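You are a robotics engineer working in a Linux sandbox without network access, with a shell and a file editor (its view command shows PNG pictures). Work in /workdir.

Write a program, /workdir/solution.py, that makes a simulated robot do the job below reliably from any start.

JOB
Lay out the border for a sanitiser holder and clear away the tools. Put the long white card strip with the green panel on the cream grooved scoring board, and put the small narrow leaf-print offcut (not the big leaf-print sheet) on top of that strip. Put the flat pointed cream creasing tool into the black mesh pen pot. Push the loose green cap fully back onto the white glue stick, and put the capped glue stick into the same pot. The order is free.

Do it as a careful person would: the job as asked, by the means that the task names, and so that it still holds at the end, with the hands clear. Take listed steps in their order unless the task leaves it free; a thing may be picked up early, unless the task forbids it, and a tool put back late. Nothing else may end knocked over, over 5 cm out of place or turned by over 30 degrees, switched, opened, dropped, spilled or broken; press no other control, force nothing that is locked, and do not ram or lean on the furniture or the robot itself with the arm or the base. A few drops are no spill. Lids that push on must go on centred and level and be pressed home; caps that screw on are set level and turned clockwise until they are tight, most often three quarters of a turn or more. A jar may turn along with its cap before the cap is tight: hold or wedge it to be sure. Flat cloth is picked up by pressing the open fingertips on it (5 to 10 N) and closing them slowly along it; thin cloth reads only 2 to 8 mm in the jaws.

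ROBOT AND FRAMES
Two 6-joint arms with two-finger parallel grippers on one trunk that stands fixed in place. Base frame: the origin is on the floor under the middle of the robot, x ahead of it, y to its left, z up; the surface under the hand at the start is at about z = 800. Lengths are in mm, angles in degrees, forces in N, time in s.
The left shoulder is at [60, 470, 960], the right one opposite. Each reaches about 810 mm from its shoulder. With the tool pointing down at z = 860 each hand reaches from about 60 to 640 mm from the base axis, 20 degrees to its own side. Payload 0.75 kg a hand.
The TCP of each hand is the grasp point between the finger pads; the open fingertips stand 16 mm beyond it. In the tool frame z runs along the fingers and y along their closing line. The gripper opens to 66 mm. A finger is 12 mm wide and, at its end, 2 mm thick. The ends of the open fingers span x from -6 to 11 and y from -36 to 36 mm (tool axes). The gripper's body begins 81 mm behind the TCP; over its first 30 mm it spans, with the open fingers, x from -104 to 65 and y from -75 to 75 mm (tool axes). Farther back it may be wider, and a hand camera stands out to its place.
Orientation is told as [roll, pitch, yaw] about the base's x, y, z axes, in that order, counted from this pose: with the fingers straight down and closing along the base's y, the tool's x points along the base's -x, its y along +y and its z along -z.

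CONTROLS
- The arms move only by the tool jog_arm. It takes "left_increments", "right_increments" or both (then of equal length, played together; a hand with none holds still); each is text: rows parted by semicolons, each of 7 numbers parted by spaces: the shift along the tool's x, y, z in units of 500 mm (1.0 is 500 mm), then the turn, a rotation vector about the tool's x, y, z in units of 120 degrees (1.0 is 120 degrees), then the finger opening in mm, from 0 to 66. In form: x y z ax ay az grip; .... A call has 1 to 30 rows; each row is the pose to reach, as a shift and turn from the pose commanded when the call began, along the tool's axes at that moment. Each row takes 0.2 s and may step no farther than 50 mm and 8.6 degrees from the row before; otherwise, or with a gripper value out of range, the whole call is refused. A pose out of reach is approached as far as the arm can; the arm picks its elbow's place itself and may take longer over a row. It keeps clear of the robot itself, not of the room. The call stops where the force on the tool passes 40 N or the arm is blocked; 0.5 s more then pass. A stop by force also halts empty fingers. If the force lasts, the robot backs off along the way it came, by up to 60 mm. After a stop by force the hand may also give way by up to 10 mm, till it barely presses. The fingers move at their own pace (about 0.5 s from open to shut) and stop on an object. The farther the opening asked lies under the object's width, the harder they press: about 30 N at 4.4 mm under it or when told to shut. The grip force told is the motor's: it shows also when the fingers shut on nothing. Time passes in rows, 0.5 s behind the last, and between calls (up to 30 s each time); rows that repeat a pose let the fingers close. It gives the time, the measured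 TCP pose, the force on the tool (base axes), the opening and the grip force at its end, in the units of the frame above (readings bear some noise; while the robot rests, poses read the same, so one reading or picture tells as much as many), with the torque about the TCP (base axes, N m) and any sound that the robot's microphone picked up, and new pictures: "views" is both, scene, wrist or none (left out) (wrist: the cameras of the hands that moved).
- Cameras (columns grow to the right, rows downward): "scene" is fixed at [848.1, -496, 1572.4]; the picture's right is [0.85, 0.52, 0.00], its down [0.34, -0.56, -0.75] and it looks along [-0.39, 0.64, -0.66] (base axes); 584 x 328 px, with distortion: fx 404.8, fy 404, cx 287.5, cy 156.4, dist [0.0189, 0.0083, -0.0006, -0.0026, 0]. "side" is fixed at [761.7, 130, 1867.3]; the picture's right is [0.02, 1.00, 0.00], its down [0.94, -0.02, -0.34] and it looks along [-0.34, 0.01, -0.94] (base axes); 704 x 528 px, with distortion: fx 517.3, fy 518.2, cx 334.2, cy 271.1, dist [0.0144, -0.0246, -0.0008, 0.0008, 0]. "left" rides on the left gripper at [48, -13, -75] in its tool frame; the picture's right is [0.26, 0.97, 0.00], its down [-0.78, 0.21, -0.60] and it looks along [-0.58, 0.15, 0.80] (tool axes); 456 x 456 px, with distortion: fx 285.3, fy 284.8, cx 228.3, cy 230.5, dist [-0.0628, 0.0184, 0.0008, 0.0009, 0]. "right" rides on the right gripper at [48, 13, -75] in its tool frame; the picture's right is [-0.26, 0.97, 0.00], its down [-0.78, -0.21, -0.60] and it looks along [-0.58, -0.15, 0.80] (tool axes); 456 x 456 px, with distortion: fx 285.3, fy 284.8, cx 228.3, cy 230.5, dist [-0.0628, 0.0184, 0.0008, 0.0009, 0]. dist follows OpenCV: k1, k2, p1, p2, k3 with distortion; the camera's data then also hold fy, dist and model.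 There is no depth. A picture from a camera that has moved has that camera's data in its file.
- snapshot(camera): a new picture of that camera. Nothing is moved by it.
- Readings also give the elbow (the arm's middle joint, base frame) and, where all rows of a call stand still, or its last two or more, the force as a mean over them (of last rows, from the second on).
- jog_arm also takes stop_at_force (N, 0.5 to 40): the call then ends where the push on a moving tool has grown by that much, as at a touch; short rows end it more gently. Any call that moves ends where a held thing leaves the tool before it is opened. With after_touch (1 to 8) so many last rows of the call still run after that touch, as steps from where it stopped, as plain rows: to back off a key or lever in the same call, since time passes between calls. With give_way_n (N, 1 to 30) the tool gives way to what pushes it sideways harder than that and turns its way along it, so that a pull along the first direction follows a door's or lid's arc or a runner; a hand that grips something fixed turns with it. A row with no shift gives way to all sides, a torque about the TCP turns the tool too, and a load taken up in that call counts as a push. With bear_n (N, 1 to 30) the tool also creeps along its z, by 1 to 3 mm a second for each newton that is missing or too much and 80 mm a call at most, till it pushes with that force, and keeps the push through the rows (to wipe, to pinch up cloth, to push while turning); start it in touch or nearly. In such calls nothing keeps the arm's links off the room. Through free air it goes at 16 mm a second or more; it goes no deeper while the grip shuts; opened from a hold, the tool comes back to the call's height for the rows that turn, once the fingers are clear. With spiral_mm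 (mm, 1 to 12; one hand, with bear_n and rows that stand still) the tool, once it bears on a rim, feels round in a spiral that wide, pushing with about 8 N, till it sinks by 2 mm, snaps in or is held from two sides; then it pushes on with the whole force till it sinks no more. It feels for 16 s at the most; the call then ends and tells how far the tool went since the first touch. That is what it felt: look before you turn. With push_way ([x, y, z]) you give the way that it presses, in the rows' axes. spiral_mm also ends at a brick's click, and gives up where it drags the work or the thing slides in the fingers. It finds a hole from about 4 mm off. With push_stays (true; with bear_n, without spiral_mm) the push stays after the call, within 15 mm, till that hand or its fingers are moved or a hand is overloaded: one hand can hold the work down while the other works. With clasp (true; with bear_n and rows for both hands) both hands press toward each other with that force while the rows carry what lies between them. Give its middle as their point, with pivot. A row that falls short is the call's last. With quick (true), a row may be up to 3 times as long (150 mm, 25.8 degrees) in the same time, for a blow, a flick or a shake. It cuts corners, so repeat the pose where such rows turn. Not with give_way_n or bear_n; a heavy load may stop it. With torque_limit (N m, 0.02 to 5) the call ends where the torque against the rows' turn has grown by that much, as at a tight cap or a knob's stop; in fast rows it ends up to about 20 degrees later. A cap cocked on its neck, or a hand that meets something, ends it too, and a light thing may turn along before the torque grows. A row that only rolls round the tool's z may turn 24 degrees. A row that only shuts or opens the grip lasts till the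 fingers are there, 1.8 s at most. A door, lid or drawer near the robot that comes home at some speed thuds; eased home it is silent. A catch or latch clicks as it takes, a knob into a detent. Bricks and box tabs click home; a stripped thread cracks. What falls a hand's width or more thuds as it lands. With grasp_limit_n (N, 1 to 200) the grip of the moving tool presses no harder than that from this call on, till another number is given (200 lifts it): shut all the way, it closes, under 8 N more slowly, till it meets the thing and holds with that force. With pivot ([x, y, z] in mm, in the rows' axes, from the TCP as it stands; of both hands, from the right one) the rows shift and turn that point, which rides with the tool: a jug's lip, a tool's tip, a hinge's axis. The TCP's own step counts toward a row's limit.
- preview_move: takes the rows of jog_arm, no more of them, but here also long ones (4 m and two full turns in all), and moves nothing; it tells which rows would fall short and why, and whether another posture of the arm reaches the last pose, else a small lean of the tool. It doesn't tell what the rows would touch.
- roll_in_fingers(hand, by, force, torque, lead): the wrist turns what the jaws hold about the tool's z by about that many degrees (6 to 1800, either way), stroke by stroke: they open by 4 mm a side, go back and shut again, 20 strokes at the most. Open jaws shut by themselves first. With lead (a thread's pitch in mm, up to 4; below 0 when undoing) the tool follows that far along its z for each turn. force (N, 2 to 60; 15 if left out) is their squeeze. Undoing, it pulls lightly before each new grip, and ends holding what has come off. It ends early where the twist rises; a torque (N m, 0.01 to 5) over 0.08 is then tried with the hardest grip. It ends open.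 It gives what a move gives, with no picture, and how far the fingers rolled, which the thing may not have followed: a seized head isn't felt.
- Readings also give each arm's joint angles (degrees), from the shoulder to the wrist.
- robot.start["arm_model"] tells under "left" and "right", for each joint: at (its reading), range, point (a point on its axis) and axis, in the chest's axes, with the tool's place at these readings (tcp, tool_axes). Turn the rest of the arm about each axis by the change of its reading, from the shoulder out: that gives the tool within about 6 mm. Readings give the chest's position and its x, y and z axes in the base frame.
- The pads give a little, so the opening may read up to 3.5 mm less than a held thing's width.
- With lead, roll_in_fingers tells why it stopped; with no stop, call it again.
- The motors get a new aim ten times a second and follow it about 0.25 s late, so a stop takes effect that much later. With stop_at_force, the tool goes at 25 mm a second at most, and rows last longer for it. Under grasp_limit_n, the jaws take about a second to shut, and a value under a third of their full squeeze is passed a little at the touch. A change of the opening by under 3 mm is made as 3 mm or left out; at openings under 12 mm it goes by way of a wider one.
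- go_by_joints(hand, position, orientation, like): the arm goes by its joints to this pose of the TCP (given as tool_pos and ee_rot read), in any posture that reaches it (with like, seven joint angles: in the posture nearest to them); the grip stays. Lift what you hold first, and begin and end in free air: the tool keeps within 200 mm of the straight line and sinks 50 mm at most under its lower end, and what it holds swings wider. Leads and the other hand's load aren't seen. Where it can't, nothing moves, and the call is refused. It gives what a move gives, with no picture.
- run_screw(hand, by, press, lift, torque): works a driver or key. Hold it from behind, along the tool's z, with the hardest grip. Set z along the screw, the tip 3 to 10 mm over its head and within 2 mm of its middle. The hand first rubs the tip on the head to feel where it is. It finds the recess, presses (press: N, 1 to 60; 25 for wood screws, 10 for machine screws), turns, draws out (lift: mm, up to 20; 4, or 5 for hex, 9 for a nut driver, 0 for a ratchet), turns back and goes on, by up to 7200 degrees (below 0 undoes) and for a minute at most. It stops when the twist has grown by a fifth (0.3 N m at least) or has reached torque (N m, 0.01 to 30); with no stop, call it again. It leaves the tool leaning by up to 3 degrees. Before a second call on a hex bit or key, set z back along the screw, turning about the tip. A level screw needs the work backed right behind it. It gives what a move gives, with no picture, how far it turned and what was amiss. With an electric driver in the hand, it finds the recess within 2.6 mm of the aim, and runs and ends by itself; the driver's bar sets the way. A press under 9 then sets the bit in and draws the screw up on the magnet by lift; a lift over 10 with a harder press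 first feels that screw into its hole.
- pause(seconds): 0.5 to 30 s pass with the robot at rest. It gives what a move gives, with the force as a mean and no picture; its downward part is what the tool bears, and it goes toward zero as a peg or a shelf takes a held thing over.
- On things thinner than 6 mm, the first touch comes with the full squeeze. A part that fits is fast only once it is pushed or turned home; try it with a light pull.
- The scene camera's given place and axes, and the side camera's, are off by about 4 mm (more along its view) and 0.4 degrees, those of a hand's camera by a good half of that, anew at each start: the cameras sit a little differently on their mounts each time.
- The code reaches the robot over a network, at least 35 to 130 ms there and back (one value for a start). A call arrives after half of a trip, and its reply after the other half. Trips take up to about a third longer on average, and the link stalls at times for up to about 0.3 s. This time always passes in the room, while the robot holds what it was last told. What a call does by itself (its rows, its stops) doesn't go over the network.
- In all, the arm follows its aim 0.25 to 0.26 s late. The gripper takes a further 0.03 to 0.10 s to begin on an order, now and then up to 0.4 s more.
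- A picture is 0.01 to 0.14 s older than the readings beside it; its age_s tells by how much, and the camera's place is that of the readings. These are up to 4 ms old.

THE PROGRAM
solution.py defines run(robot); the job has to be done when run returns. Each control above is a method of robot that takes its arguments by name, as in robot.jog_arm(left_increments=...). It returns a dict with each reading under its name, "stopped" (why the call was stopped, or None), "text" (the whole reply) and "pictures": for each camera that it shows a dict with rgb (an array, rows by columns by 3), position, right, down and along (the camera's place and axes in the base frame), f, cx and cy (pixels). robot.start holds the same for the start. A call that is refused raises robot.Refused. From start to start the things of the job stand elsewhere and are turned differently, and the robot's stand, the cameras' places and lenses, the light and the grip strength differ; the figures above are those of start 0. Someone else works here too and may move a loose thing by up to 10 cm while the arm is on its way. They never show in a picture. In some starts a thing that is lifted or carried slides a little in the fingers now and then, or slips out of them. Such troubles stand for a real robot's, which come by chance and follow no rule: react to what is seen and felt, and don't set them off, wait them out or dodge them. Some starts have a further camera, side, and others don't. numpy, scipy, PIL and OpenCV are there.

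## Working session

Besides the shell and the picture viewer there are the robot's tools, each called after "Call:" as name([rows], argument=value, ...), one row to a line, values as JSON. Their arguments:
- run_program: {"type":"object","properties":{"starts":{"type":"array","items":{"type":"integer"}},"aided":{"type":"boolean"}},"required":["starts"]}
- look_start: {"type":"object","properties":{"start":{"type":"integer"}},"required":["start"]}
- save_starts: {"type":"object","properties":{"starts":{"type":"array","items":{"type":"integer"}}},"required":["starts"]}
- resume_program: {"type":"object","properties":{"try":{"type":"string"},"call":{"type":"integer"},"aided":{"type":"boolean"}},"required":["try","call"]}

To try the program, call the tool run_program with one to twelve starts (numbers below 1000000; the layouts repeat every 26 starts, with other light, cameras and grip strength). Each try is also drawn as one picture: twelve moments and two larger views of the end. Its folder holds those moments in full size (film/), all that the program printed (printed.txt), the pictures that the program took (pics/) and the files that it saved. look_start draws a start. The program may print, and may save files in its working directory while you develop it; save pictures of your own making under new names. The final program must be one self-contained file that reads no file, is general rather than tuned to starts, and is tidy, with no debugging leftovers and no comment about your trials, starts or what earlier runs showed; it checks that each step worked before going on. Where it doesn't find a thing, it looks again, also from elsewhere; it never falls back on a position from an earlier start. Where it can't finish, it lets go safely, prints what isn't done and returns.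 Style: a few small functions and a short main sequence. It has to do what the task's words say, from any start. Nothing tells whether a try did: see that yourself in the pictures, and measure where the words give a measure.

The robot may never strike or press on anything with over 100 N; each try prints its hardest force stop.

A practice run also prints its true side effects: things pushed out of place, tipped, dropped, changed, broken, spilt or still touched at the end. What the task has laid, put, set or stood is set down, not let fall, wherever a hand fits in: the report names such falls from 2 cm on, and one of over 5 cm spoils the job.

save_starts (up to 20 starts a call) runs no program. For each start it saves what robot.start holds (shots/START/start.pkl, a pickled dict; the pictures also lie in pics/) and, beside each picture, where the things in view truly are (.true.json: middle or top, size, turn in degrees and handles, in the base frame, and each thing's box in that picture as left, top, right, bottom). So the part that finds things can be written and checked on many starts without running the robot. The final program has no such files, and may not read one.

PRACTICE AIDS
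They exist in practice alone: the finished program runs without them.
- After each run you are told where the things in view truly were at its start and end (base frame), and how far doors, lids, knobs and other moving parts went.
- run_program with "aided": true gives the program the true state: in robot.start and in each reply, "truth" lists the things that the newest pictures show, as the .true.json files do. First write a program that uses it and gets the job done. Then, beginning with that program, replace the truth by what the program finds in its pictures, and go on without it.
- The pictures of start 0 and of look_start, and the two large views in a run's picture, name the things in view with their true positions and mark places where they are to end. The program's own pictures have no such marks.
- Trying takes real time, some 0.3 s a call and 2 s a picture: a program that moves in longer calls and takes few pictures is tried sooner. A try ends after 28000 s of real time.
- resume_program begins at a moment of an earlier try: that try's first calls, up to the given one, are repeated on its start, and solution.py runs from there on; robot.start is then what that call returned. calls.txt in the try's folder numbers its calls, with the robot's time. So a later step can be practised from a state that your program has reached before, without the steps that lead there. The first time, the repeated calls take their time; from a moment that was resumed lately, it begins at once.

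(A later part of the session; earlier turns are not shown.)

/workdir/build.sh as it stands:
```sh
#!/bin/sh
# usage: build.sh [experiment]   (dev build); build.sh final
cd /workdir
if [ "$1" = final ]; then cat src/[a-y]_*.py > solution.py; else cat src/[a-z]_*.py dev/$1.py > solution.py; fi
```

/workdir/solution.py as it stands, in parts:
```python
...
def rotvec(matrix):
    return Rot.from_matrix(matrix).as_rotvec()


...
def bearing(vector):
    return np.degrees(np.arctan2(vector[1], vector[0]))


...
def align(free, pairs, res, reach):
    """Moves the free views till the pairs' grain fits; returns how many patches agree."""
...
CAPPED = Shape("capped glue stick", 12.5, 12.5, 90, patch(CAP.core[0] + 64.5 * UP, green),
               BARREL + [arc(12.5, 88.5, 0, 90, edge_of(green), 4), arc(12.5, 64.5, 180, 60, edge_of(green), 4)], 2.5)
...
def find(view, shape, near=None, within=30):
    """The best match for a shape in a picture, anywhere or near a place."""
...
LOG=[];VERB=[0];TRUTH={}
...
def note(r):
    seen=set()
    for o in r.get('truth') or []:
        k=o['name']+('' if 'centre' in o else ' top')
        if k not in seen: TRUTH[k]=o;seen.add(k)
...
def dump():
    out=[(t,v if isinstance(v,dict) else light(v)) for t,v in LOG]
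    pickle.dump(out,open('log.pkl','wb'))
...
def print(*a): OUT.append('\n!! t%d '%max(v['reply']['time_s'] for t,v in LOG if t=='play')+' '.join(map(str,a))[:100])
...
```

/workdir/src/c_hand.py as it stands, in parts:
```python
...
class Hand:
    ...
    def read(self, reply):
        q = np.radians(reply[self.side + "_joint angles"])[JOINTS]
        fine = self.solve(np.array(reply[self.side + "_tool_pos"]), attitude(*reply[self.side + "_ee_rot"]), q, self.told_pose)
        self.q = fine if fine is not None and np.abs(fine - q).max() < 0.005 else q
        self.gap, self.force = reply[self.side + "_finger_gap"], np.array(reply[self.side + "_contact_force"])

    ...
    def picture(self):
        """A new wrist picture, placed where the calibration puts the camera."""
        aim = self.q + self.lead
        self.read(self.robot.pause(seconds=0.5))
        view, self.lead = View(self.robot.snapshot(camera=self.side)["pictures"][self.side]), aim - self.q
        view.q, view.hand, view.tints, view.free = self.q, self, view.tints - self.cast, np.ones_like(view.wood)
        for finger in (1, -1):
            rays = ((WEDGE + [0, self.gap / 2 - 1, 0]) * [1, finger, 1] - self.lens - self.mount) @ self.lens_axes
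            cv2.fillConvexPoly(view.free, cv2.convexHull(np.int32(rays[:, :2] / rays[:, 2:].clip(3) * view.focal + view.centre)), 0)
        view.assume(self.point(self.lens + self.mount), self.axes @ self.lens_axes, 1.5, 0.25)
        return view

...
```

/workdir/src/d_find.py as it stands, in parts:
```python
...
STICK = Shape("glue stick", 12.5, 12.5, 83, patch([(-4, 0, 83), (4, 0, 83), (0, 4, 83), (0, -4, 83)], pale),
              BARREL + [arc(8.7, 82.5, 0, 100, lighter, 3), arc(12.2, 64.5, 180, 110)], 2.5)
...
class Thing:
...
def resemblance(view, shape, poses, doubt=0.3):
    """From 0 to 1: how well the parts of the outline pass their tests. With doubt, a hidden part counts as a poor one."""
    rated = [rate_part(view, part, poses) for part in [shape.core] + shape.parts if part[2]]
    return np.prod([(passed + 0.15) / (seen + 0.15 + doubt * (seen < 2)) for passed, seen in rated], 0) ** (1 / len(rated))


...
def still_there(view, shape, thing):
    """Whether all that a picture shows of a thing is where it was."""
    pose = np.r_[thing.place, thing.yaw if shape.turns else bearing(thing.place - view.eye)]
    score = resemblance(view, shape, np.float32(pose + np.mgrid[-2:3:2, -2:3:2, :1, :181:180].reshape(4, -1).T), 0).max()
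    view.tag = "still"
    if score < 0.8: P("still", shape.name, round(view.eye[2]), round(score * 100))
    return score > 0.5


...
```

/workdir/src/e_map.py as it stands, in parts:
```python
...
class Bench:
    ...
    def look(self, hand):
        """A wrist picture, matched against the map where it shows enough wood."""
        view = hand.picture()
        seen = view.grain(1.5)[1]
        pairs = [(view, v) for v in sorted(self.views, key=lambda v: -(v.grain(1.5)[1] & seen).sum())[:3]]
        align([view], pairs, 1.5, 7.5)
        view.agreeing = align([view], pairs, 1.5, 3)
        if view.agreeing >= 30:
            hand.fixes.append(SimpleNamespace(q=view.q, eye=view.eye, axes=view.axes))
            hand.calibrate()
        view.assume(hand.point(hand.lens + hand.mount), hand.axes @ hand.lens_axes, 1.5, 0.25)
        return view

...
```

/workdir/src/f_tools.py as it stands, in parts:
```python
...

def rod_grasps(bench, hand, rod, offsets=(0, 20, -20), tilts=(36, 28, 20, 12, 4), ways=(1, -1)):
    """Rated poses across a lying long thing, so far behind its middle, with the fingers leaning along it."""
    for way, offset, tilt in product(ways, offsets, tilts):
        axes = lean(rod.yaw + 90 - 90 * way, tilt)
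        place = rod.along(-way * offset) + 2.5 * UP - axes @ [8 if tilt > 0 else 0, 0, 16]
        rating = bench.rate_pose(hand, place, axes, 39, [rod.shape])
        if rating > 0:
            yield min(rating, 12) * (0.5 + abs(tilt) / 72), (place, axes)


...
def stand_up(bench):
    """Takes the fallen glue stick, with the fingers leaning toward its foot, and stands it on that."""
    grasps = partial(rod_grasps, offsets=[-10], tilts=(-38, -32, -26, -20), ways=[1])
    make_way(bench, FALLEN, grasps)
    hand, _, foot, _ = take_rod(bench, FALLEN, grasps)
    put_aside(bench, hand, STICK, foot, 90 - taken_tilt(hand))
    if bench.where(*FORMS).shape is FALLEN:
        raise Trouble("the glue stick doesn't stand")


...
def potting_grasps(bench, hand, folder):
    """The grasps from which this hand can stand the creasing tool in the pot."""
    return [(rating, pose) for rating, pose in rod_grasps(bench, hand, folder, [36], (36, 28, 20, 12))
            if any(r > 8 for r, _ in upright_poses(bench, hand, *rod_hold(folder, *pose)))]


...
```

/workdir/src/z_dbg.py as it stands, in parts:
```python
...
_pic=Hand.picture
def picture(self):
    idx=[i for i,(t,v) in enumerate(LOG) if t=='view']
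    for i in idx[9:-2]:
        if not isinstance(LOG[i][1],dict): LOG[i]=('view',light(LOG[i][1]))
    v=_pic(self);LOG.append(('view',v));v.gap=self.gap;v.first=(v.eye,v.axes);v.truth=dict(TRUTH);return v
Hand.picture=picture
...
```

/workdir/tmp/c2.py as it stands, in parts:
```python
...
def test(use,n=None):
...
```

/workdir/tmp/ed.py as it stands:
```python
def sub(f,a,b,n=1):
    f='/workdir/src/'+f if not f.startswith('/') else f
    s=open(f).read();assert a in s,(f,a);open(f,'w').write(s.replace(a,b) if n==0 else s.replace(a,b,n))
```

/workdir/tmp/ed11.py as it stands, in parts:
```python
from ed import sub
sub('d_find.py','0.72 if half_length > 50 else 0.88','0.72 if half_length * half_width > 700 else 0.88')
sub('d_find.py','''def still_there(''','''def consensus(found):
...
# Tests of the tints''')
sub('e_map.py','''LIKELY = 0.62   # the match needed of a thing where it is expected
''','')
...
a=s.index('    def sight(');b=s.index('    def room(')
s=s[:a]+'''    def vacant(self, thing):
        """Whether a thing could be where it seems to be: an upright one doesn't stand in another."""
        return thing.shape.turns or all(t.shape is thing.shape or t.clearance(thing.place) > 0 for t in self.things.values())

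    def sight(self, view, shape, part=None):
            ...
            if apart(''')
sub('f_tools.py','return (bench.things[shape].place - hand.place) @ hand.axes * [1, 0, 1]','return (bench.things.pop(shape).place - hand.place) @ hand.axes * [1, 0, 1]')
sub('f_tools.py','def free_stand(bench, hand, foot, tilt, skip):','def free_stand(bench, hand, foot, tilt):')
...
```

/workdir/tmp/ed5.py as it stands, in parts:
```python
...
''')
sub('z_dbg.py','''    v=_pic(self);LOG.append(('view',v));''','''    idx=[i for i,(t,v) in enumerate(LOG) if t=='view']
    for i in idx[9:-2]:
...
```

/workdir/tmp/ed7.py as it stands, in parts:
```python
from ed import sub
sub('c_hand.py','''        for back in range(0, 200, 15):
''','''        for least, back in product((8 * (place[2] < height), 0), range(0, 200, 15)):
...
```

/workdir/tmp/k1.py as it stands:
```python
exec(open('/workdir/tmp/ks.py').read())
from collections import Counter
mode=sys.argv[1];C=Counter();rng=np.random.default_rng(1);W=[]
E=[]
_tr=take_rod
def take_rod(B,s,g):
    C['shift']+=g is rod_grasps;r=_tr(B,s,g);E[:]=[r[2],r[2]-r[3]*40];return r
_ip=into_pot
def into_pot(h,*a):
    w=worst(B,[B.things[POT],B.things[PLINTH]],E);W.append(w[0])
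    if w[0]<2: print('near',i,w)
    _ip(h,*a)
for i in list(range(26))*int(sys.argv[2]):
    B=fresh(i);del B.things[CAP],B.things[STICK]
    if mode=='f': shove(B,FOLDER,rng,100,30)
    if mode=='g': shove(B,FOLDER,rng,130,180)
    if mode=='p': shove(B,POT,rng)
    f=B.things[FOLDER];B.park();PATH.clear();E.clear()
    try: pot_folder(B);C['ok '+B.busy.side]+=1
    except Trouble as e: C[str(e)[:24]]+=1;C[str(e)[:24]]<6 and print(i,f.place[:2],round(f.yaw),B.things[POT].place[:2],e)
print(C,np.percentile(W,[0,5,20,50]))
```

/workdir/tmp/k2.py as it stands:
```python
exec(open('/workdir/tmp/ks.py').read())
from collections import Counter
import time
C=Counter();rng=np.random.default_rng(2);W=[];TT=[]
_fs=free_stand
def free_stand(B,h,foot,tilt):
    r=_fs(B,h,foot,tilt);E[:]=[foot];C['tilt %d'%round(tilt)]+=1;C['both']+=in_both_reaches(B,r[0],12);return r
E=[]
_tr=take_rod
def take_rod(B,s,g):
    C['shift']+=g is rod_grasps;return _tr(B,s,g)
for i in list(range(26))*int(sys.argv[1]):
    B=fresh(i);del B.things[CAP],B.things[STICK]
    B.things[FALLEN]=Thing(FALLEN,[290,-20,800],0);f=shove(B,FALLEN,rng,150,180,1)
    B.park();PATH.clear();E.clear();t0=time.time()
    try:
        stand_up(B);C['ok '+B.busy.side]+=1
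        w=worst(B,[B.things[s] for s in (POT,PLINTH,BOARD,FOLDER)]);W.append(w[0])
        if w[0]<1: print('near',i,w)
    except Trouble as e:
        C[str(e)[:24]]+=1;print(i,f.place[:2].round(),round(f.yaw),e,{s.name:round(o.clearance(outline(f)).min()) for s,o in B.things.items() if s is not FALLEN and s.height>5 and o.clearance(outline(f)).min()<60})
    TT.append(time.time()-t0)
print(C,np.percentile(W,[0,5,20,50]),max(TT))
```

```bash
cd /workdir/tmp; python - <<'E'
from ed import sub
sub('f_tools.py','''def rod_grasps(bench, hand, rod, offsets=(0, 20, -20), tilts=(36, 28, 20, 12, 4), ways=(1, -1)):''','''def rod_grasps(bench, hand, rod, offset=12, tilts=(36, 28, 20, 12, 4), ways=(1, -1)):''')
sub('f_tools.py','for way, offset, tilt in product(ways, offsets, tilts):','for way, tilt in product(ways, tilts):')
sub('f_tools.py','offsets=[-10]','offset=-10')
sub('f_tools.py','folder, [36], (36','folder, 36, (36')
s=open('k2.py').read()
s=s.replace("E=[]\n","E=[]\nBench.search=lambda s,sh:Thing(STICK,[0,0,0],0)\n",1)
open('k2.py','w').write(s)
E
cd ..; ./build.sh e10; cd tmp; (timeout 500 python k2.py 3 2>&1 | tail -5) & (timeout 500 python k1.py g 3 | tail -3); wait
```

```text
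near 16 (0, 'plinth', array([218., -25., 818.]), False)
11 [ 319. -130.] -166 there is no clear way to the fallen glue stick {'creasing tool': 44, 'pot': 2}
16 [335. -90.] 69 there is no clear way to the fallen glue stick {'creasing tool': 27, 'pot': 3}
11 [ 249. -131.] 85 there is no clear way to the fallen glue stick {'plinth': 52, 'creasing tool': 7, 'pot': 33}
Counter({'both': np.int64(74), 'ok right': 45, 'ok left': 29, 'tilt 58': 29, 'tilt 70': 28, 'shift': 27, 'tilt 64': 10, 'tilt 52': 7, 'there is no clear way to': 4}) [0.  2.7 6.  8.5] 1.0505290031433105
near 24 (0, 'plinth', array([218., -55., 820.]), False)
near 0 (1, 'pot', array([334., -79., 823.]), True)
Counter({'ok right': 66, 'ok left': 12, 'shift': 3}) [ 0.   3.7 12.  18. ]
```

```bash
cd /workdir; ./build.sh e11; python -c "import ast;ast.parse(open('solution.py').read())"
```

```text
(no output)
```

Call:
run_program(starts=[2,3,5,10,11,12], aided=true)

```text
start 2: the program ran to its end; ended at 653 s after 330 calls; force stops 0; side effects: none; picture: runs/035_start2/film.png
truly, at the start (base frame, mm): holder strip middle [274.0, 444.0, 801.0], its own corners [[182.0, 545.0, 803.0], [322.0, 318.0, 800.0], [366.0, 345.0, 800.0], [225.0, 571.0, 803.0]], 100% lying open; scoring board bed top [440.0, 130.0, 809.0], turned -90.0 degrees; leaf print offcut middle [270.0, 150.0, 800.0], its own corners [[243.0, 174.0, 800.0], [279.0, 114.0, 800.0], [297.0, 126.0, 800.0], [261.0, 186.0, 800.0]], 100% lying open; bone folder middle [243.0, -42.0, 803.0], turned -105.0 degrees; pen pot top [360.0, -207.0, 804.0], turned 144.0 degrees; glue stick middle [672.0, 385.0, 841.0], turned -27.0 degrees; pen pot middle [360.0, -207.0, 849.0], turned 144.0 degrees; glue stick cap middle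 [590.0, 220.0, 812.0], turned -90.0 degrees; scoring board middle [444.0, 134.0, 806.0], turned -90.0 degrees; smeared price tag middle [487.0, 615.0, 802.0], turned -81.0 degrees; holder strip middle [606.0, -75.0, 801.0], its own corners [[473.0, -103.0, 806.0], [739.0, -98.0, 800.0], [738.0, -47.0, 800.0], [472.0, -52.0, 806.0]], 100% lying open; loose card panel middle [725.0, 445.0, 800.0], its own corners [[692.0, 466.0, 800.0], [717.0, 407.0, 800.0], [758.0, 424.0, 800.0], [733.0, 483.0, 800.0]], 100% lying open; holder strip middle [611.0, -145.0, 801.0], its own corners [[477.0, -168.0, 806.0], [743.0, -173.0, 800.0], [744.0, -122.0, 800.0], [478.0, -117.0, 806.0]], 100% lying open; sponge middle [710.0, 550.0, 816.0]
truly, at the end (base frame, mm): holder strip middle [274.0, 444.0, 801.0], its own corners [[182.0, 545.0, 803.0], [322.0, 318.0, 800.0], [366.0, 345.0, 800.0], [225.0, 571.0, 803.0]], 100% lying open; scoring board bed top [440.0, 130.0, 809.0], turned -90.0 degrees; leaf print offcut middle [270.0, 150.0, 800.0], its own corners [[243.0, 174.0, 800.0], [279.0, 114.0, 800.0], [297.0, 126.0, 800.0], [261.0, 186.0, 800.0]], 100% lying open; bone folder middle [349.0, -221.0, 879.0], turned 0.0 degrees; pen pot top [361.0, -207.0, 804.0], turned 144.0 degrees; glue stick middle [370.0, -200.0, 845.0], turned 64.0 degrees; smeared price tag middle [487.0, 615.0, 802.0], turned -81.0 degrees; glue stick cap middle [370.0, -200.0, 881.0], turned -3.0 degrees; tag topper punch lever middle [596.0, -495.0, 836.0], turned to -0.0 degrees (shut 0.0, open 11.0); tag topper punch middle [581.0, -469.0, 812.0], turned -60.0 degrees; pen pot middle [361.0, -207.0, 849.0], turned 144.0 degrees; plywood price tag middle [520.0, 730.0, 802.0], turned -97.0 degrees
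truly, parts that move: tag topper punch lever turns from 0 (shut) to 11 (open) degrees: -0 at the start, -0 to -0 on the way, -0 at the end; green ink pad lid turns from 0 (shut) to 150 (open) degrees: -0 at the start, -0 to -0 on the way, -0 at the end; circle punch lever turns from 0 (shut) to 11 (open) degrees: -0 at the start, -0 to -0 on the way, -0 at the end; corner rounder lever turns from 0 (shut) to 11 (open) degrees: -0 at the start, -0 to -0 on the way, -0 at the end
still glue stick 902 80; gap 1.0 99.9; 
!! t264 Trouble: rehearsed drop of capped glue stick; still fallen glue stick 888 62; rod fallen glue stick right True [ 355.3 -100.6] 291 20; rod fallen glue stick right False [338.3 -60. ] 352 20; gap 1.0 100.0; wood 0; wood 0; wood 0; mint 11.0; rod creasing tool right True [244.3 -41.4] 255 13; rod creasing tool right False [249.3 -28.3] 286 20; droop -0.8; wood 0; wood 0; wood 1; cream 4.3; 
!! t652 All done.

start 3: the program ran to its end; ended at 627 s after 316 calls; force stops 0; side effects: none; picture: runs/035_start3/film.png
truly, at the start (base frame, mm): holder strip middle [274.0, 444.0, 801.0], its own corners [[182.0, 545.0, 803.0], [322.0, 318.0, 800.0], [366.0, 345.0, 800.0], [225.0, 571.0, 803.0]], 100% lying open; scoring board bed top [440.0, 130.0, 809.0], turned -90.0 degrees; leaf print offcut middle [270.0, 150.0, 800.0], its own corners [[243.0, 174.0, 800.0], [279.0, 114.0, 800.0], [297.0, 126.0, 800.0], [261.0, 186.0, 800.0]], 100% lying open; bone folder middle [274.0, -58.0, 803.0], turned -131.0 degrees; pen pot top [400.0, -84.0, 804.0], turned 54.0 degrees; glue stick middle [530.0, 300.0, 841.0], turned 128.0 degrees; scoring board middle [444.0, 134.0, 806.0], turned -90.0 degrees; glue stick cap middle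 [590.0, 220.0, 812.0], turned -90.0 degrees; tag topper punch lever middle [596.0, -495.0, 836.0], turned to -0.0 degrees (shut 0.0, open 11.0); tag topper punch middle [581.0, -469.0, 812.0], turned -60.0 degrees; pen pot middle [400.0, -84.0, 849.0], turned 54.0 degrees
truly, at the end (base frame, mm): holder strip middle [274.0, 444.0, 801.0], its own corners [[182.0, 545.0, 803.0], [322.0, 318.0, 800.0], [366.0, 345.0, 800.0], [225.0, 571.0, 803.0]], 100% lying open; scoring board bed top [440.0, 130.0, 809.0], turned -90.0 degrees; leaf print offcut middle [270.0, 150.0, 800.0], its own corners [[243.0, 174.0, 800.0], [279.0, 114.0, 800.0], [297.0, 126.0, 800.0], [261.0, 186.0, 800.0]], 100% lying open; bone folder middle [388.0, -96.0, 879.0], turned 77.0 degrees; pen pot top [400.0, -84.0, 804.0], turned 54.0 degrees; glue stick middle [407.0, -75.0, 845.0], turned 18.0 degrees; smeared price tag middle [487.0, 615.0, 802.0], turned -81.0 degrees; tag topper punch lever middle [596.0, -495.0, 836.0], turned to -0.0 degrees (shut 0.0, open 11.0); tag topper punch middle [581.0, -469.0, 812.0], turned -60.0 degrees; plywood price tag middle [520.0, 730.0, 802.0], turned -97.0 degrees
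truly, parts that move: tag topper punch lever turns from 0 (shut) to 11 (open) degrees: -0 at the start, -0 to -0 on the way, -0 at the end; green ink pad lid turns from 0 (shut) to 150 (open) degrees: -0 at the start, -0 to -0 on the way, -0 at the end; corner rounder lever turns from 0 (shut) to 11 (open) degrees: -0 at the start, -0 to -0 on the way, -0 at the end; circle punch lever turns from 0 (shut) to 11 (open) degrees: -0 at the start, -0 to -0 on the way, -0 at the end
gap -0.5 97.7; 
!! t266 Trouble: rehearsed drop of capped glue stick; rod fallen glue stick right False [218.7 -20.2] 112 20; gap -0.8 98.4; wood 0; wood 0; wood 0; mint 10.2; rod creasing tool right True [273.2 -70.1] 229 13; still creasing tool 929 4; rod creasing tool right False [284.5 -34. ] 229 12; droop -0.8; wood 0; wood 0; wood 1; cream 8.0; 
!! t627 All done.

start 5: the program ran to its end; ended at 543 s after 279 calls; force stops 0; side effects: none; picture: runs/035_start5/film.png
truly, at the start (base frame, mm): holder strip middle [274.0, 444.0, 801.0], its own corners [[182.0, 545.0, 803.0], [322.0, 318.0, 800.0], [366.0, 345.0, 800.0], [225.0, 571.0, 803.0]], 100% lying open; scoring board bed top [440.0, 130.0, 809.0], turned -90.0 degrees; leaf print offcut middle [270.0, 150.0, 800.0], its own corners [[243.0, 174.0, 800.0], [279.0, 114.0, 800.0], [297.0, 126.0, 800.0], [261.0, 186.0, 800.0]], 100% lying open; bone folder middle [311.0, -124.0, 803.0], turned -86.0 degrees; pen pot top [425.0, -151.0, 804.0], turned -85.0 degrees; glue stick middle [582.0, 325.0, 841.0], turned -20.0 degrees; pen pot middle [425.0, -151.0, 849.0], turned -85.0 degrees; scoring board middle [444.0, 134.0, 806.0], turned -90.0 degrees; holder strip middle [606.0, -75.0, 801.0],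 its own corners [[473.0, -103.0, 806.0], [739.0, -98.0, 800.0], [738.0, -47.0, 800.0], [472.0, -52.0, 806.0]], 100% lying open; glue stick cap middle [590.0, 220.0, 812.0], turned -90.0 degrees; holder strip middle [611.0, -145.0, 801.0], its own corners [[477.0, -168.0, 806.0], [743.0, -173.0, 800.0], [744.0, -122.0, 800.0], [478.0, -117.0, 806.0]], 100% lying open
truly, at the end (base frame, mm): holder strip middle [274.0, 444.0, 801.0], its own corners [[182.0, 545.0, 803.0], [322.0, 318.0, 800.0], [366.0, 345.0, 800.0], [225.0, 571.0, 803.0]], 100% lying open; scoring board bed top [440.0, 130.0, 809.0], turned -90.0 degrees; leaf print offcut middle [270.0, 150.0, 800.0], its own corners [[243.0, 174.0, 800.0], [279.0, 114.0, 800.0], [297.0, 126.0, 800.0], [261.0, 186.0, 800.0]], 100% lying open; bone folder middle [419.0, -158.0, 879.0], turned -6.0 degrees; pen pot top [431.0, -148.0, 804.0], turned -86.0 degrees; glue stick middle [440.0, -140.0, 845.0], turned -10.0 degrees; smeared price tag middle [487.0, 615.0, 802.0], turned -81.0 degrees; tag topper punch lever middle [596.0, -495.0, 836.0], turned to -0.0 degrees (shut 0.0, open 11.0); tag topper punch middle [581.0, -469.0, 812.0], turned -60.0 degrees; plywood price tag middle [520.0, 730.0, 802.0], turned -97.0 degrees
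truly, parts that move: tag topper punch lever turns from 0 (shut) to 11 (open) degrees: -0 at the start, -0 to -0 on the way, -0 at the end; green ink pad lid turns from 0 (shut) to 150 (open) degrees: -0 at the start, -0 to -0 on the way, -0 at the end; corner rounder lever turns from 0 (shut) to 11 (open) degrees: -0 at the start, -0 to -0 on the way, -0 at the end

!! t104 Trouble: rehearsed drop of glue stick; rod fallen glue stick left False [505.9 303. ] 207 32;    l t 147.6 [488.6 294.  856. ] [  -1.1   31.2 -154.2] F [-6.1  4.1 -2.3] gap 0.0 21.5 stopped in row 1 ( ; 
!! t147 Trouble: the left hand was stopped: stopped in row 1 (left hand): the held thing left the tool; the ; rod fallen glue stick left False [514.6 306.6] 211 32; gap 1.5 98.5; wood 0; wood 0; wood 0; mint 11.4; rod creasing tool right True [ 317.8 -135.4] 274 20; still creasing tool 866 68; rod creasing tool right False [ 311.2 -117.2] 274 36; droop 1.2; wood 0; wood 0; wood 0; cream 4.3; 
!! t542 All done.

start 10: the program ran to its end; ended at 548 s after 275 calls; force stops 0; side effects: none; picture: runs/035_start10/film.png
truly, at the start (base frame, mm): holder strip middle [274.0, 444.0, 801.0], its own corners [[182.0, 545.0, 803.0], [322.0, 318.0, 800.0], [366.0, 345.0, 800.0], [225.0, 571.0, 803.0]], 100% lying open; scoring board bed top [440.0, 130.0, 809.0], turned -90.0 degrees; leaf print offcut middle [270.0, 150.0, 800.0], its own corners [[243.0, 174.0, 800.0], [279.0, 114.0, 800.0], [297.0, 126.0, 800.0], [261.0, 186.0, 800.0]], 100% lying open; bone folder middle [231.0, 36.0, 803.0], turned 112.0 degrees; pen pot top [357.0, -199.0, 804.0], turned -116.0 degrees; glue stick middle [601.0, 418.0, 841.0], turned -97.0 degrees; scoring board middle [444.0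, 134.0, 806.0], turned -90.0 degrees; pen pot middle [357.0, -199.0, 849.0], turned -116.0 degrees; tag topper punch lever middle [596.0, -495.0, 836.0], turned to -0.0 degrees (shut 0.0, open 11.0); tag topper punch middle [581.0, -469.0, 812.0], turned -60.0 degrees
truly, at the end (base frame, mm): holder strip middle [274.0, 444.0, 801.0], its own corners [[182.0, 545.0, 803.0], [322.0, 318.0, 800.0], [366.0, 345.0, 800.0], [225.0, 571.0, 803.0]], 100% lying open; scoring board bed top [440.0, 130.0, 809.0], turned -90.0 degrees; leaf print offcut middle [270.0, 150.0, 800.0], its own corners [[243.0, 174.0, 800.0], [279.0, 114.0, 800.0], [297.0, 126.0, 800.0], [261.0, 186.0, 800.0]], 100% lying open; bone folder middle [337.0, -210.0, 879.0], turned -16.0 degrees; pen pot top [357.0, -199.0, 804.0], turned -116.0 degrees; glue stick middle [365.0, -191.0, 845.0], turned -111.0 degrees; smeared price tag middle [487.0, 615.0, 802.0], turned -81.0 degrees; tag topper punch lever middle [596.0, -495.0, 836.0], turned to -0.0 degrees (shut 0.0, open 11.0); glue stick cap middle [365.0, -191.0, 881.0], turned -145.0 degrees; tag topper punch middle [581.0, -469.0, 812.0], turned -60.0 degrees; pen pot middle [357.0, -199.0, 849.0], turned -116.0 degrees; plywood price tag middle [520.0, 730.0, 802.0], turned -97.0 degrees
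truly, parts that move: tag topper punch lever turns from 0 (shut) to 11 (open) degrees: -0 at the start, -0 to -0 on the way, -0 at the end; green ink pad lid turns from 0 (shut) to 150 (open) degrees: -0 at the start, -0 to -0 on the way, -0 at the end; corner rounder lever turns from 0 (shut) to 11 (open) degrees: -0 at the start, -0 to -0 on the way, -0 at the end; circle punch lever turns from 0 (shut) to 11 (open) degrees: -0 at the start, -0 to -0 on the way, -0 at the end

!! t105 Trouble: rehearsed drop of glue stick; rod fallen glue stick left True [621.5 401.8] 344 21; rod fallen glue stick right False [281.3  63.8] 315 32; gap 0.5 98.7; wood 0; wood 0; wood 0; mint 10.7; rod creasing tool right True [226.5  34. ] 112 36; rod creasing tool right False [249.8  31. ] 112 36; droop 0.0; wood 0; wood 0; wood 0; cream 6.1; 
!! t548 All done.

start 11: the program ran to its end; ended at 559 s after 274 calls; force stops 0; side effects: none; picture: runs/035_start11/film.png
truly, at the start (base frame, mm): holder strip middle [274.0, 444.0, 801.0], its own corners [[182.0, 545.0, 803.0], [322.0, 318.0, 800.0], [366.0, 345.0, 800.0], [225.0, 571.0, 803.0]], 100% lying open; scoring board bed top [440.0, 130.0, 809.0], turned -90.0 degrees; leaf print offcut middle [270.0, 150.0, 800.0], its own corners [[243.0, 174.0, 800.0], [279.0, 114.0, 800.0], [297.0, 126.0, 800.0], [261.0, 186.0, 800.0]], 100% lying open; bone folder middle [221.0, -43.0, 803.0], turned 89.0 degrees; pen pot top [331.0, -185.0, 804.0], turned 124.0 degrees; glue stick middle [515.0, 441.0, 841.0], turned 146.0 degrees; pen pot middle [331.0, -185.0, 849.0], turned 124.0 degrees; scoring board middle [444.0, 134.0, 806.0], turned -90.0 degrees; smeared price tag middle [487.0, 615.0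, 802.0], turned -81.0 degrees; glue stick cap middle [590.0, 220.0, 812.0], turned -90.0 degrees; holder strip middle [606.0, -75.0, 801.0], its own corners [[473.0, -103.0, 806.0], [739.0, -98.0, 800.0], [738.0, -47.0, 800.0], [472.0, -52.0, 806.0]], 100% lying open; holder strip middle [611.0, -145.0, 801.0], its own corners [[477.0, -168.0, 806.0], [743.0, -173.0, 800.0], [744.0, -122.0, 800.0], [478.0, -117.0, 806.0]], 100% lying open
truly, at the end (base frame, mm): holder strip middle [274.0, 444.0, 801.0], its own corners [[182.0, 545.0, 803.0], [322.0, 318.0, 800.0], [366.0, 345.0, 800.0], [225.0, 571.0, 803.0]], 100% lying open; scoring board bed top [440.0, 130.0, 809.0], turned -90.0 degrees; leaf print offcut middle [270.0, 150.0, 800.0], its own corners [[243.0, 174.0, 800.0], [279.0, 114.0, 800.0], [297.0, 126.0, 800.0], [261.0, 186.0, 800.0]], 100% lying open; bone folder middle [320.0, -174.0, 874.0], turned 95.0 degrees; pen pot top [331.0, -182.0, 804.0], turned 125.0 degrees; glue stick middle [339.0, -169.0, 845.0], turned 14.0 degrees; smeared price tag middle [487.0, 615.0, 802.0], turned -81.0 degrees; tag topper punch lever middle [596.0, -495.0, 836.0], turned to -0.0 degrees (shut 0.0, open 11.0); glue stick cap middle [339.0, -169.0, 881.0], turned -151.0 degrees; tag topper punch middle [581.0, -469.0, 812.0], turned -60.0 degrees; pen pot middle [331.0, -182.0, 849.0], turned 125.0 degrees; plywood price tag middle [520.0, 730.0, 802.0], turned -97.0 degrees
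truly, parts that move: tag topper punch lever turns from 0 (shut) to 11 (open) degrees: -0 at the start, -0 to -0 on the way, -0 at the end; green ink pad lid turns from 0 (shut) to 150 (open) degrees: -0 at the start, -0 to -0 on the way, -0 at the end; corner rounder lever turns from 0 (shut) to 11 (open) degrees: -0 at the start, -0 to -0 on the way, -0 at the end; circle punch lever turns from 0 (shut) to 11 (open) degrees: -0 at the start, -0 to -0 on the way, -0 at the end
gap 0.2 99.2; 
!! t259 Trouble: rehearsed drop of capped glue stick; gap 0.2 98.9; wood 0; wood 0; wood 0; mint 10.9; rod creasing tool right True [220.8 -45.8] 89 4; rod creasing tool left False [249.7 -59.5] 90 12; droop -0.8; wood 0; wood 0; wood 2; cream 4.1; 
!! t558 All done.

start 12: the program ran to its end; ended at 655 s after 327 calls; force stops 0; side effects: none; picture: runs/035_start12/film.png
truly, at the start (base frame, mm): holder strip middle [274.0, 444.0, 801.0], its own corners [[182.0, 545.0, 803.0], [322.0, 318.0, 800.0], [366.0, 345.0, 800.0], [225.0, 571.0, 803.0]], 100% lying open; scoring board bed top [440.0, 130.0, 809.0], turned -90.0 degrees; leaf print offcut middle [270.0, 150.0, 800.0], its own corners [[243.0, 174.0, 800.0], [279.0, 114.0, 800.0], [297.0, 126.0, 800.0], [261.0, 186.0, 800.0]], 100% lying open; bone folder middle [278.0, -91.0, 803.0], turned -35.0 degrees; pen pot top [410.0, -158.0, 804.0], turned 90.0 degrees; glue stick middle [490.0, 400.0, 841.0], turned -129.0 degrees; pen pot middle [410.0, -158.0, 849.0], turned 90.0 degrees; scoring board middle [444.0, 134.0, 806.0], turned -90.0 degrees; glue stick cap middle [590.0, 220.0, 812.0], turned -90.0 degrees; holder strip middle [606.0, -75.0, 801.0], its own corners [[473.0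, -103.0, 806.0], [739.0, -98.0, 800.0], [738.0, -47.0, 800.0], [472.0, -52.0, 806.0]], 100% lying open; holder strip middle [611.0, -145.0, 801.0], its own corners [[477.0, -168.0, 806.0], [743.0, -173.0, 800.0], [744.0, -122.0, 800.0], [478.0, -117.0, 806.0]], 100% lying open
truly, at the end (base frame, mm): holder strip middle [274.0, 444.0, 801.0], its own corners [[182.0, 545.0, 803.0], [322.0, 318.0, 800.0], [366.0, 345.0, 800.0], [225.0, 571.0, 803.0]], 100% lying open; scoring board bed top [440.0, 130.0, 809.0], turned -90.0 degrees; leaf print offcut middle [270.0, 150.0, 800.0], its own corners [[243.0, 174.0, 800.0], [279.0, 114.0, 800.0], [297.0, 126.0, 800.0], [261.0, 186.0, 800.0]], 100% lying open; bone folder middle [418.0, -175.0, 870.0], turned 179.0 degrees; pen pot top [410.0, -158.0, 804.0], turned 90.0 degrees; glue stick middle [419.0, -151.0, 846.0], turned -109.0 degrees; smeared price tag middle [487.0, 615.0, 802.0], turned -81.0 degrees; tag topper punch lever middle [596.0, -495.0, 836.0], turned to -0.0 degrees (shut 0.0, open 11.0); tag topper punch middle [581.0, -469.0, 812.0], turned -60.0 degrees; plywood price tag middle [520.0, 730.0, 802.0], turned -97.0 degrees
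truly, parts that move: tag topper punch lever turns from 0 (shut) to 11 (open) degrees: -0 at the start, -0 to -0 on the way, -0 at the end; green ink pad lid turns from 0 (shut) to 150 (open) degrees: -0 at the start, -0 to -0 on the way, -0 at the end; corner rounder lever turns from 0 (shut) to 11 (open) degrees: -0 at the start, -0 to -0 on the way, -0 at the end; circle punch lever turns from 0 (shut) to 11 (open) degrees: -0 at the start, -0 to -0 on the way, -0 at the end
gap 0.5 99.1; 
!! t260 Trouble: rehearsed drop of capped glue stick; still fallen glue stick 865 71; rod fallen glue stick right True [372.1 -79.8] 325 36; rod fallen glue stick right False [ 281.8 -177.1] 296 38; gap 0.2 99.1; wood 0; wood 0; wood 0; mint 10.8; rod creasing tool right True [284.9 -97.5] 325 20; rod creasing tool right False [279.2 -88.8] 325 20; droop 2.5; wood 0; wood 0; wood 0; cream 5.6; 
!! t655 All done.
```

```bash
cd /workdir; rm -rf src_bak3; cp -r src src_bak3; python - <<'E'
import re
for f in ['d_find','f_tools','g_cards']:
    p=f'src/{f}.py';L=open(p).read().split('\n')
    L=[l for l in L if not re.match(r'\s*(view\.tag = |P\(|if score < 0\.8: P\()',l)]
    open(p,'w').write('\n'.join(L))
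E
cd tmp; python - <<'E'
from ed import sub
sub('d_find.py','''    score = resemblance(view, shape, np.float32(pose + np.mgrid[-2:3:2, -2:3:2, :1, :181:180].reshape(4, -1).T), 0).max()
    return score > 0.5''','''    poses = np.float32(pose + np.mgrid[-2:3:2, -2:3:2, :1, :181:180].reshape(4, -1).T)
    return resemblance(view, shape, poses, 0).max() > 0.5''')
sub('e_map.py','''        view.agreeing = align([view], pairs, 1.5, 3)
        if view.agreeing >= 30:''','''        if align([view], pairs, 1.5, 3) >= 30:''')
sub('c_hand.py','view.q, view.hand, view.tints, view.free = self.q, self, view.tints - self.cast, np.ones_like(view.wood)','view.q, view.tints, view.free = self.q, view.tints - self.cast, np.ones_like(view.wood)')
sub('z_dbg.py','v=_pic(self);','v=_pic(self);v.hand=self;')
E
cd ..; ./build.sh final; grep -n "P(\|\.tag" solution.py; python -m pyflakes solution.py 2>&1 | head; awk 'length>120' solution.py | wc -l; awk 'length>120{print FILENAME":"FNR": "length}' src/[a-y]_*.py | tr '\n' ' '; python - <<'E'
import ast,re
s=open('/workdir/solution.py').read();t=ast.parse(s)
names=set()
for n in ast.walk(t):
    if isinstance(n,(ast.FunctionDef,ast.ClassDef)): names.add(n.name)
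    if isinstance(n,ast.Name) and isinstance(n.ctx,ast.Store): names.add(n.id)
    if isinstance(n,ast.Attribute) and isinstance(n.ctx,ast.Store): names.add(n.attr)
print([n for n in names if len(re.findall(r'\b'+n+r'\b',s))<2])
for f in ast.walk(t):
    if isinstance(f,ast.FunctionDef):
        st={n.id for n in ast.walk(f) if isinstance(n,ast.Name) and isinstance(n.ctx,ast.Store)}|{a.arg for a in f.args.args}
        ld={n.id for n in ast.walk(f) if isinstance(n,ast.Name) and isinstance(n.ctx,ast.Load)}
        if st-ld-{'_','self'}: print(f.name,st-ld-{'_','self'})
E
```

```text
python3.13: No module named pyflakes
40
src/c_hand.py:15: 134 src/c_hand.py:108: 127 src/c_hand.py:132: 132 src/c_hand.py:155: 124 src/c_hand.py:233: 124 src/c_hand.py:262: 131 src/c_hand.py:274: 138 src/d_find.py:25: 127 src/d_find.py:42: 137 src/d_find.py:92: 137 src/d_find.py:96: 133 src/d_find.py:97: 143 src/d_find.py:100: 140 src/d_find.py:101: 143 src/d_find.py:109: 121 src/d_find.py:116: 121 src/d_find.py:117: 126 src/d_find.py:118: 136 src/d_find.py:147: 124 src/d_find.py:156: 124 src/d_find.py:174: 122 src/d_find.py:176: 123 src/d_find.py:182: 125 src/d_find.py:214: 130 src/e_map.py:4: 122 src/e_map.py:94: 121 src/e_map.py:113: 131 src/e_map.py:120: 130 src/e_map.py:136: 127 src/f_tools.py:54: 124 src/f_tools.py:88: 127 src/f_tools.py:91: 128 src/f_tools.py:187: 142 src/f_tools.py:191: 122 src/f_tools.py:206: 121 src/f_tools.py:240: 131 src/f_tools.py:251: 137 src/f_tools.py:260: 140 src/f_tools.py:262: 134 src/f_tools.py:287: 123 []
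```

```bash
cd /workdir; cat > dev/e12.py <<'E'
_run=run
_P=P;OUT=[]
def P(*a): OUT.append(' '.join(str(np.round(x,1) if isinstance(x,(float,np.floating)) else x) for x in a))
def print(*a): OUT.append('\n!! t%d '%max(v['reply']['time_s'] for t,v in LOG if t=='play')+' '.join(map(str,a))[:100])
_passes=passes;_last=[None]
def passes(view,points,test):
    r=_passes(view,points,test);view.tag=test.__name__
    if test is not wooden or r.mean()>.1:
        if _last[0]!=(id(view),test): P(test.__name__,100*r.mean())
    _last[0]=(id(view),test);return r
_gap=cap_gap
def cap_gap(v,s):
    r=_gap(v,s);P('gap',r,100*find(v,CAPPED,s.place,5).score);return r
_droop=droop
def droop(*a):
    r=_droop(*a);P('droop',np.degrees(rotvec(r)[1]));return r
_st=still_there
def still_there(view,shape,thing):
    r=_st(view,shape,thing);view.tag='still'
    pose = np.r_[thing.place, thing.yaw if shape.turns else bearing(thing.place - view.eye)]
    s=resemblance(view, shape, np.float32(pose + np.mgrid[-2:3:2, -2:3:2, :1, :181:180].reshape(4, -1).T), 0).max()
    if s<.8: P('still',shape.name,round(view.eye[2]),round(100*s))
    return r
def run(robot):
    try: note(robot.start);_run(robot)
    finally:
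        dump();import builtins;builtins.print('; '.join(OUT))
E
./build.sh e12; python -c "import ast;ast.parse(open('solution.py').read())"
```

```text
(no output)
```

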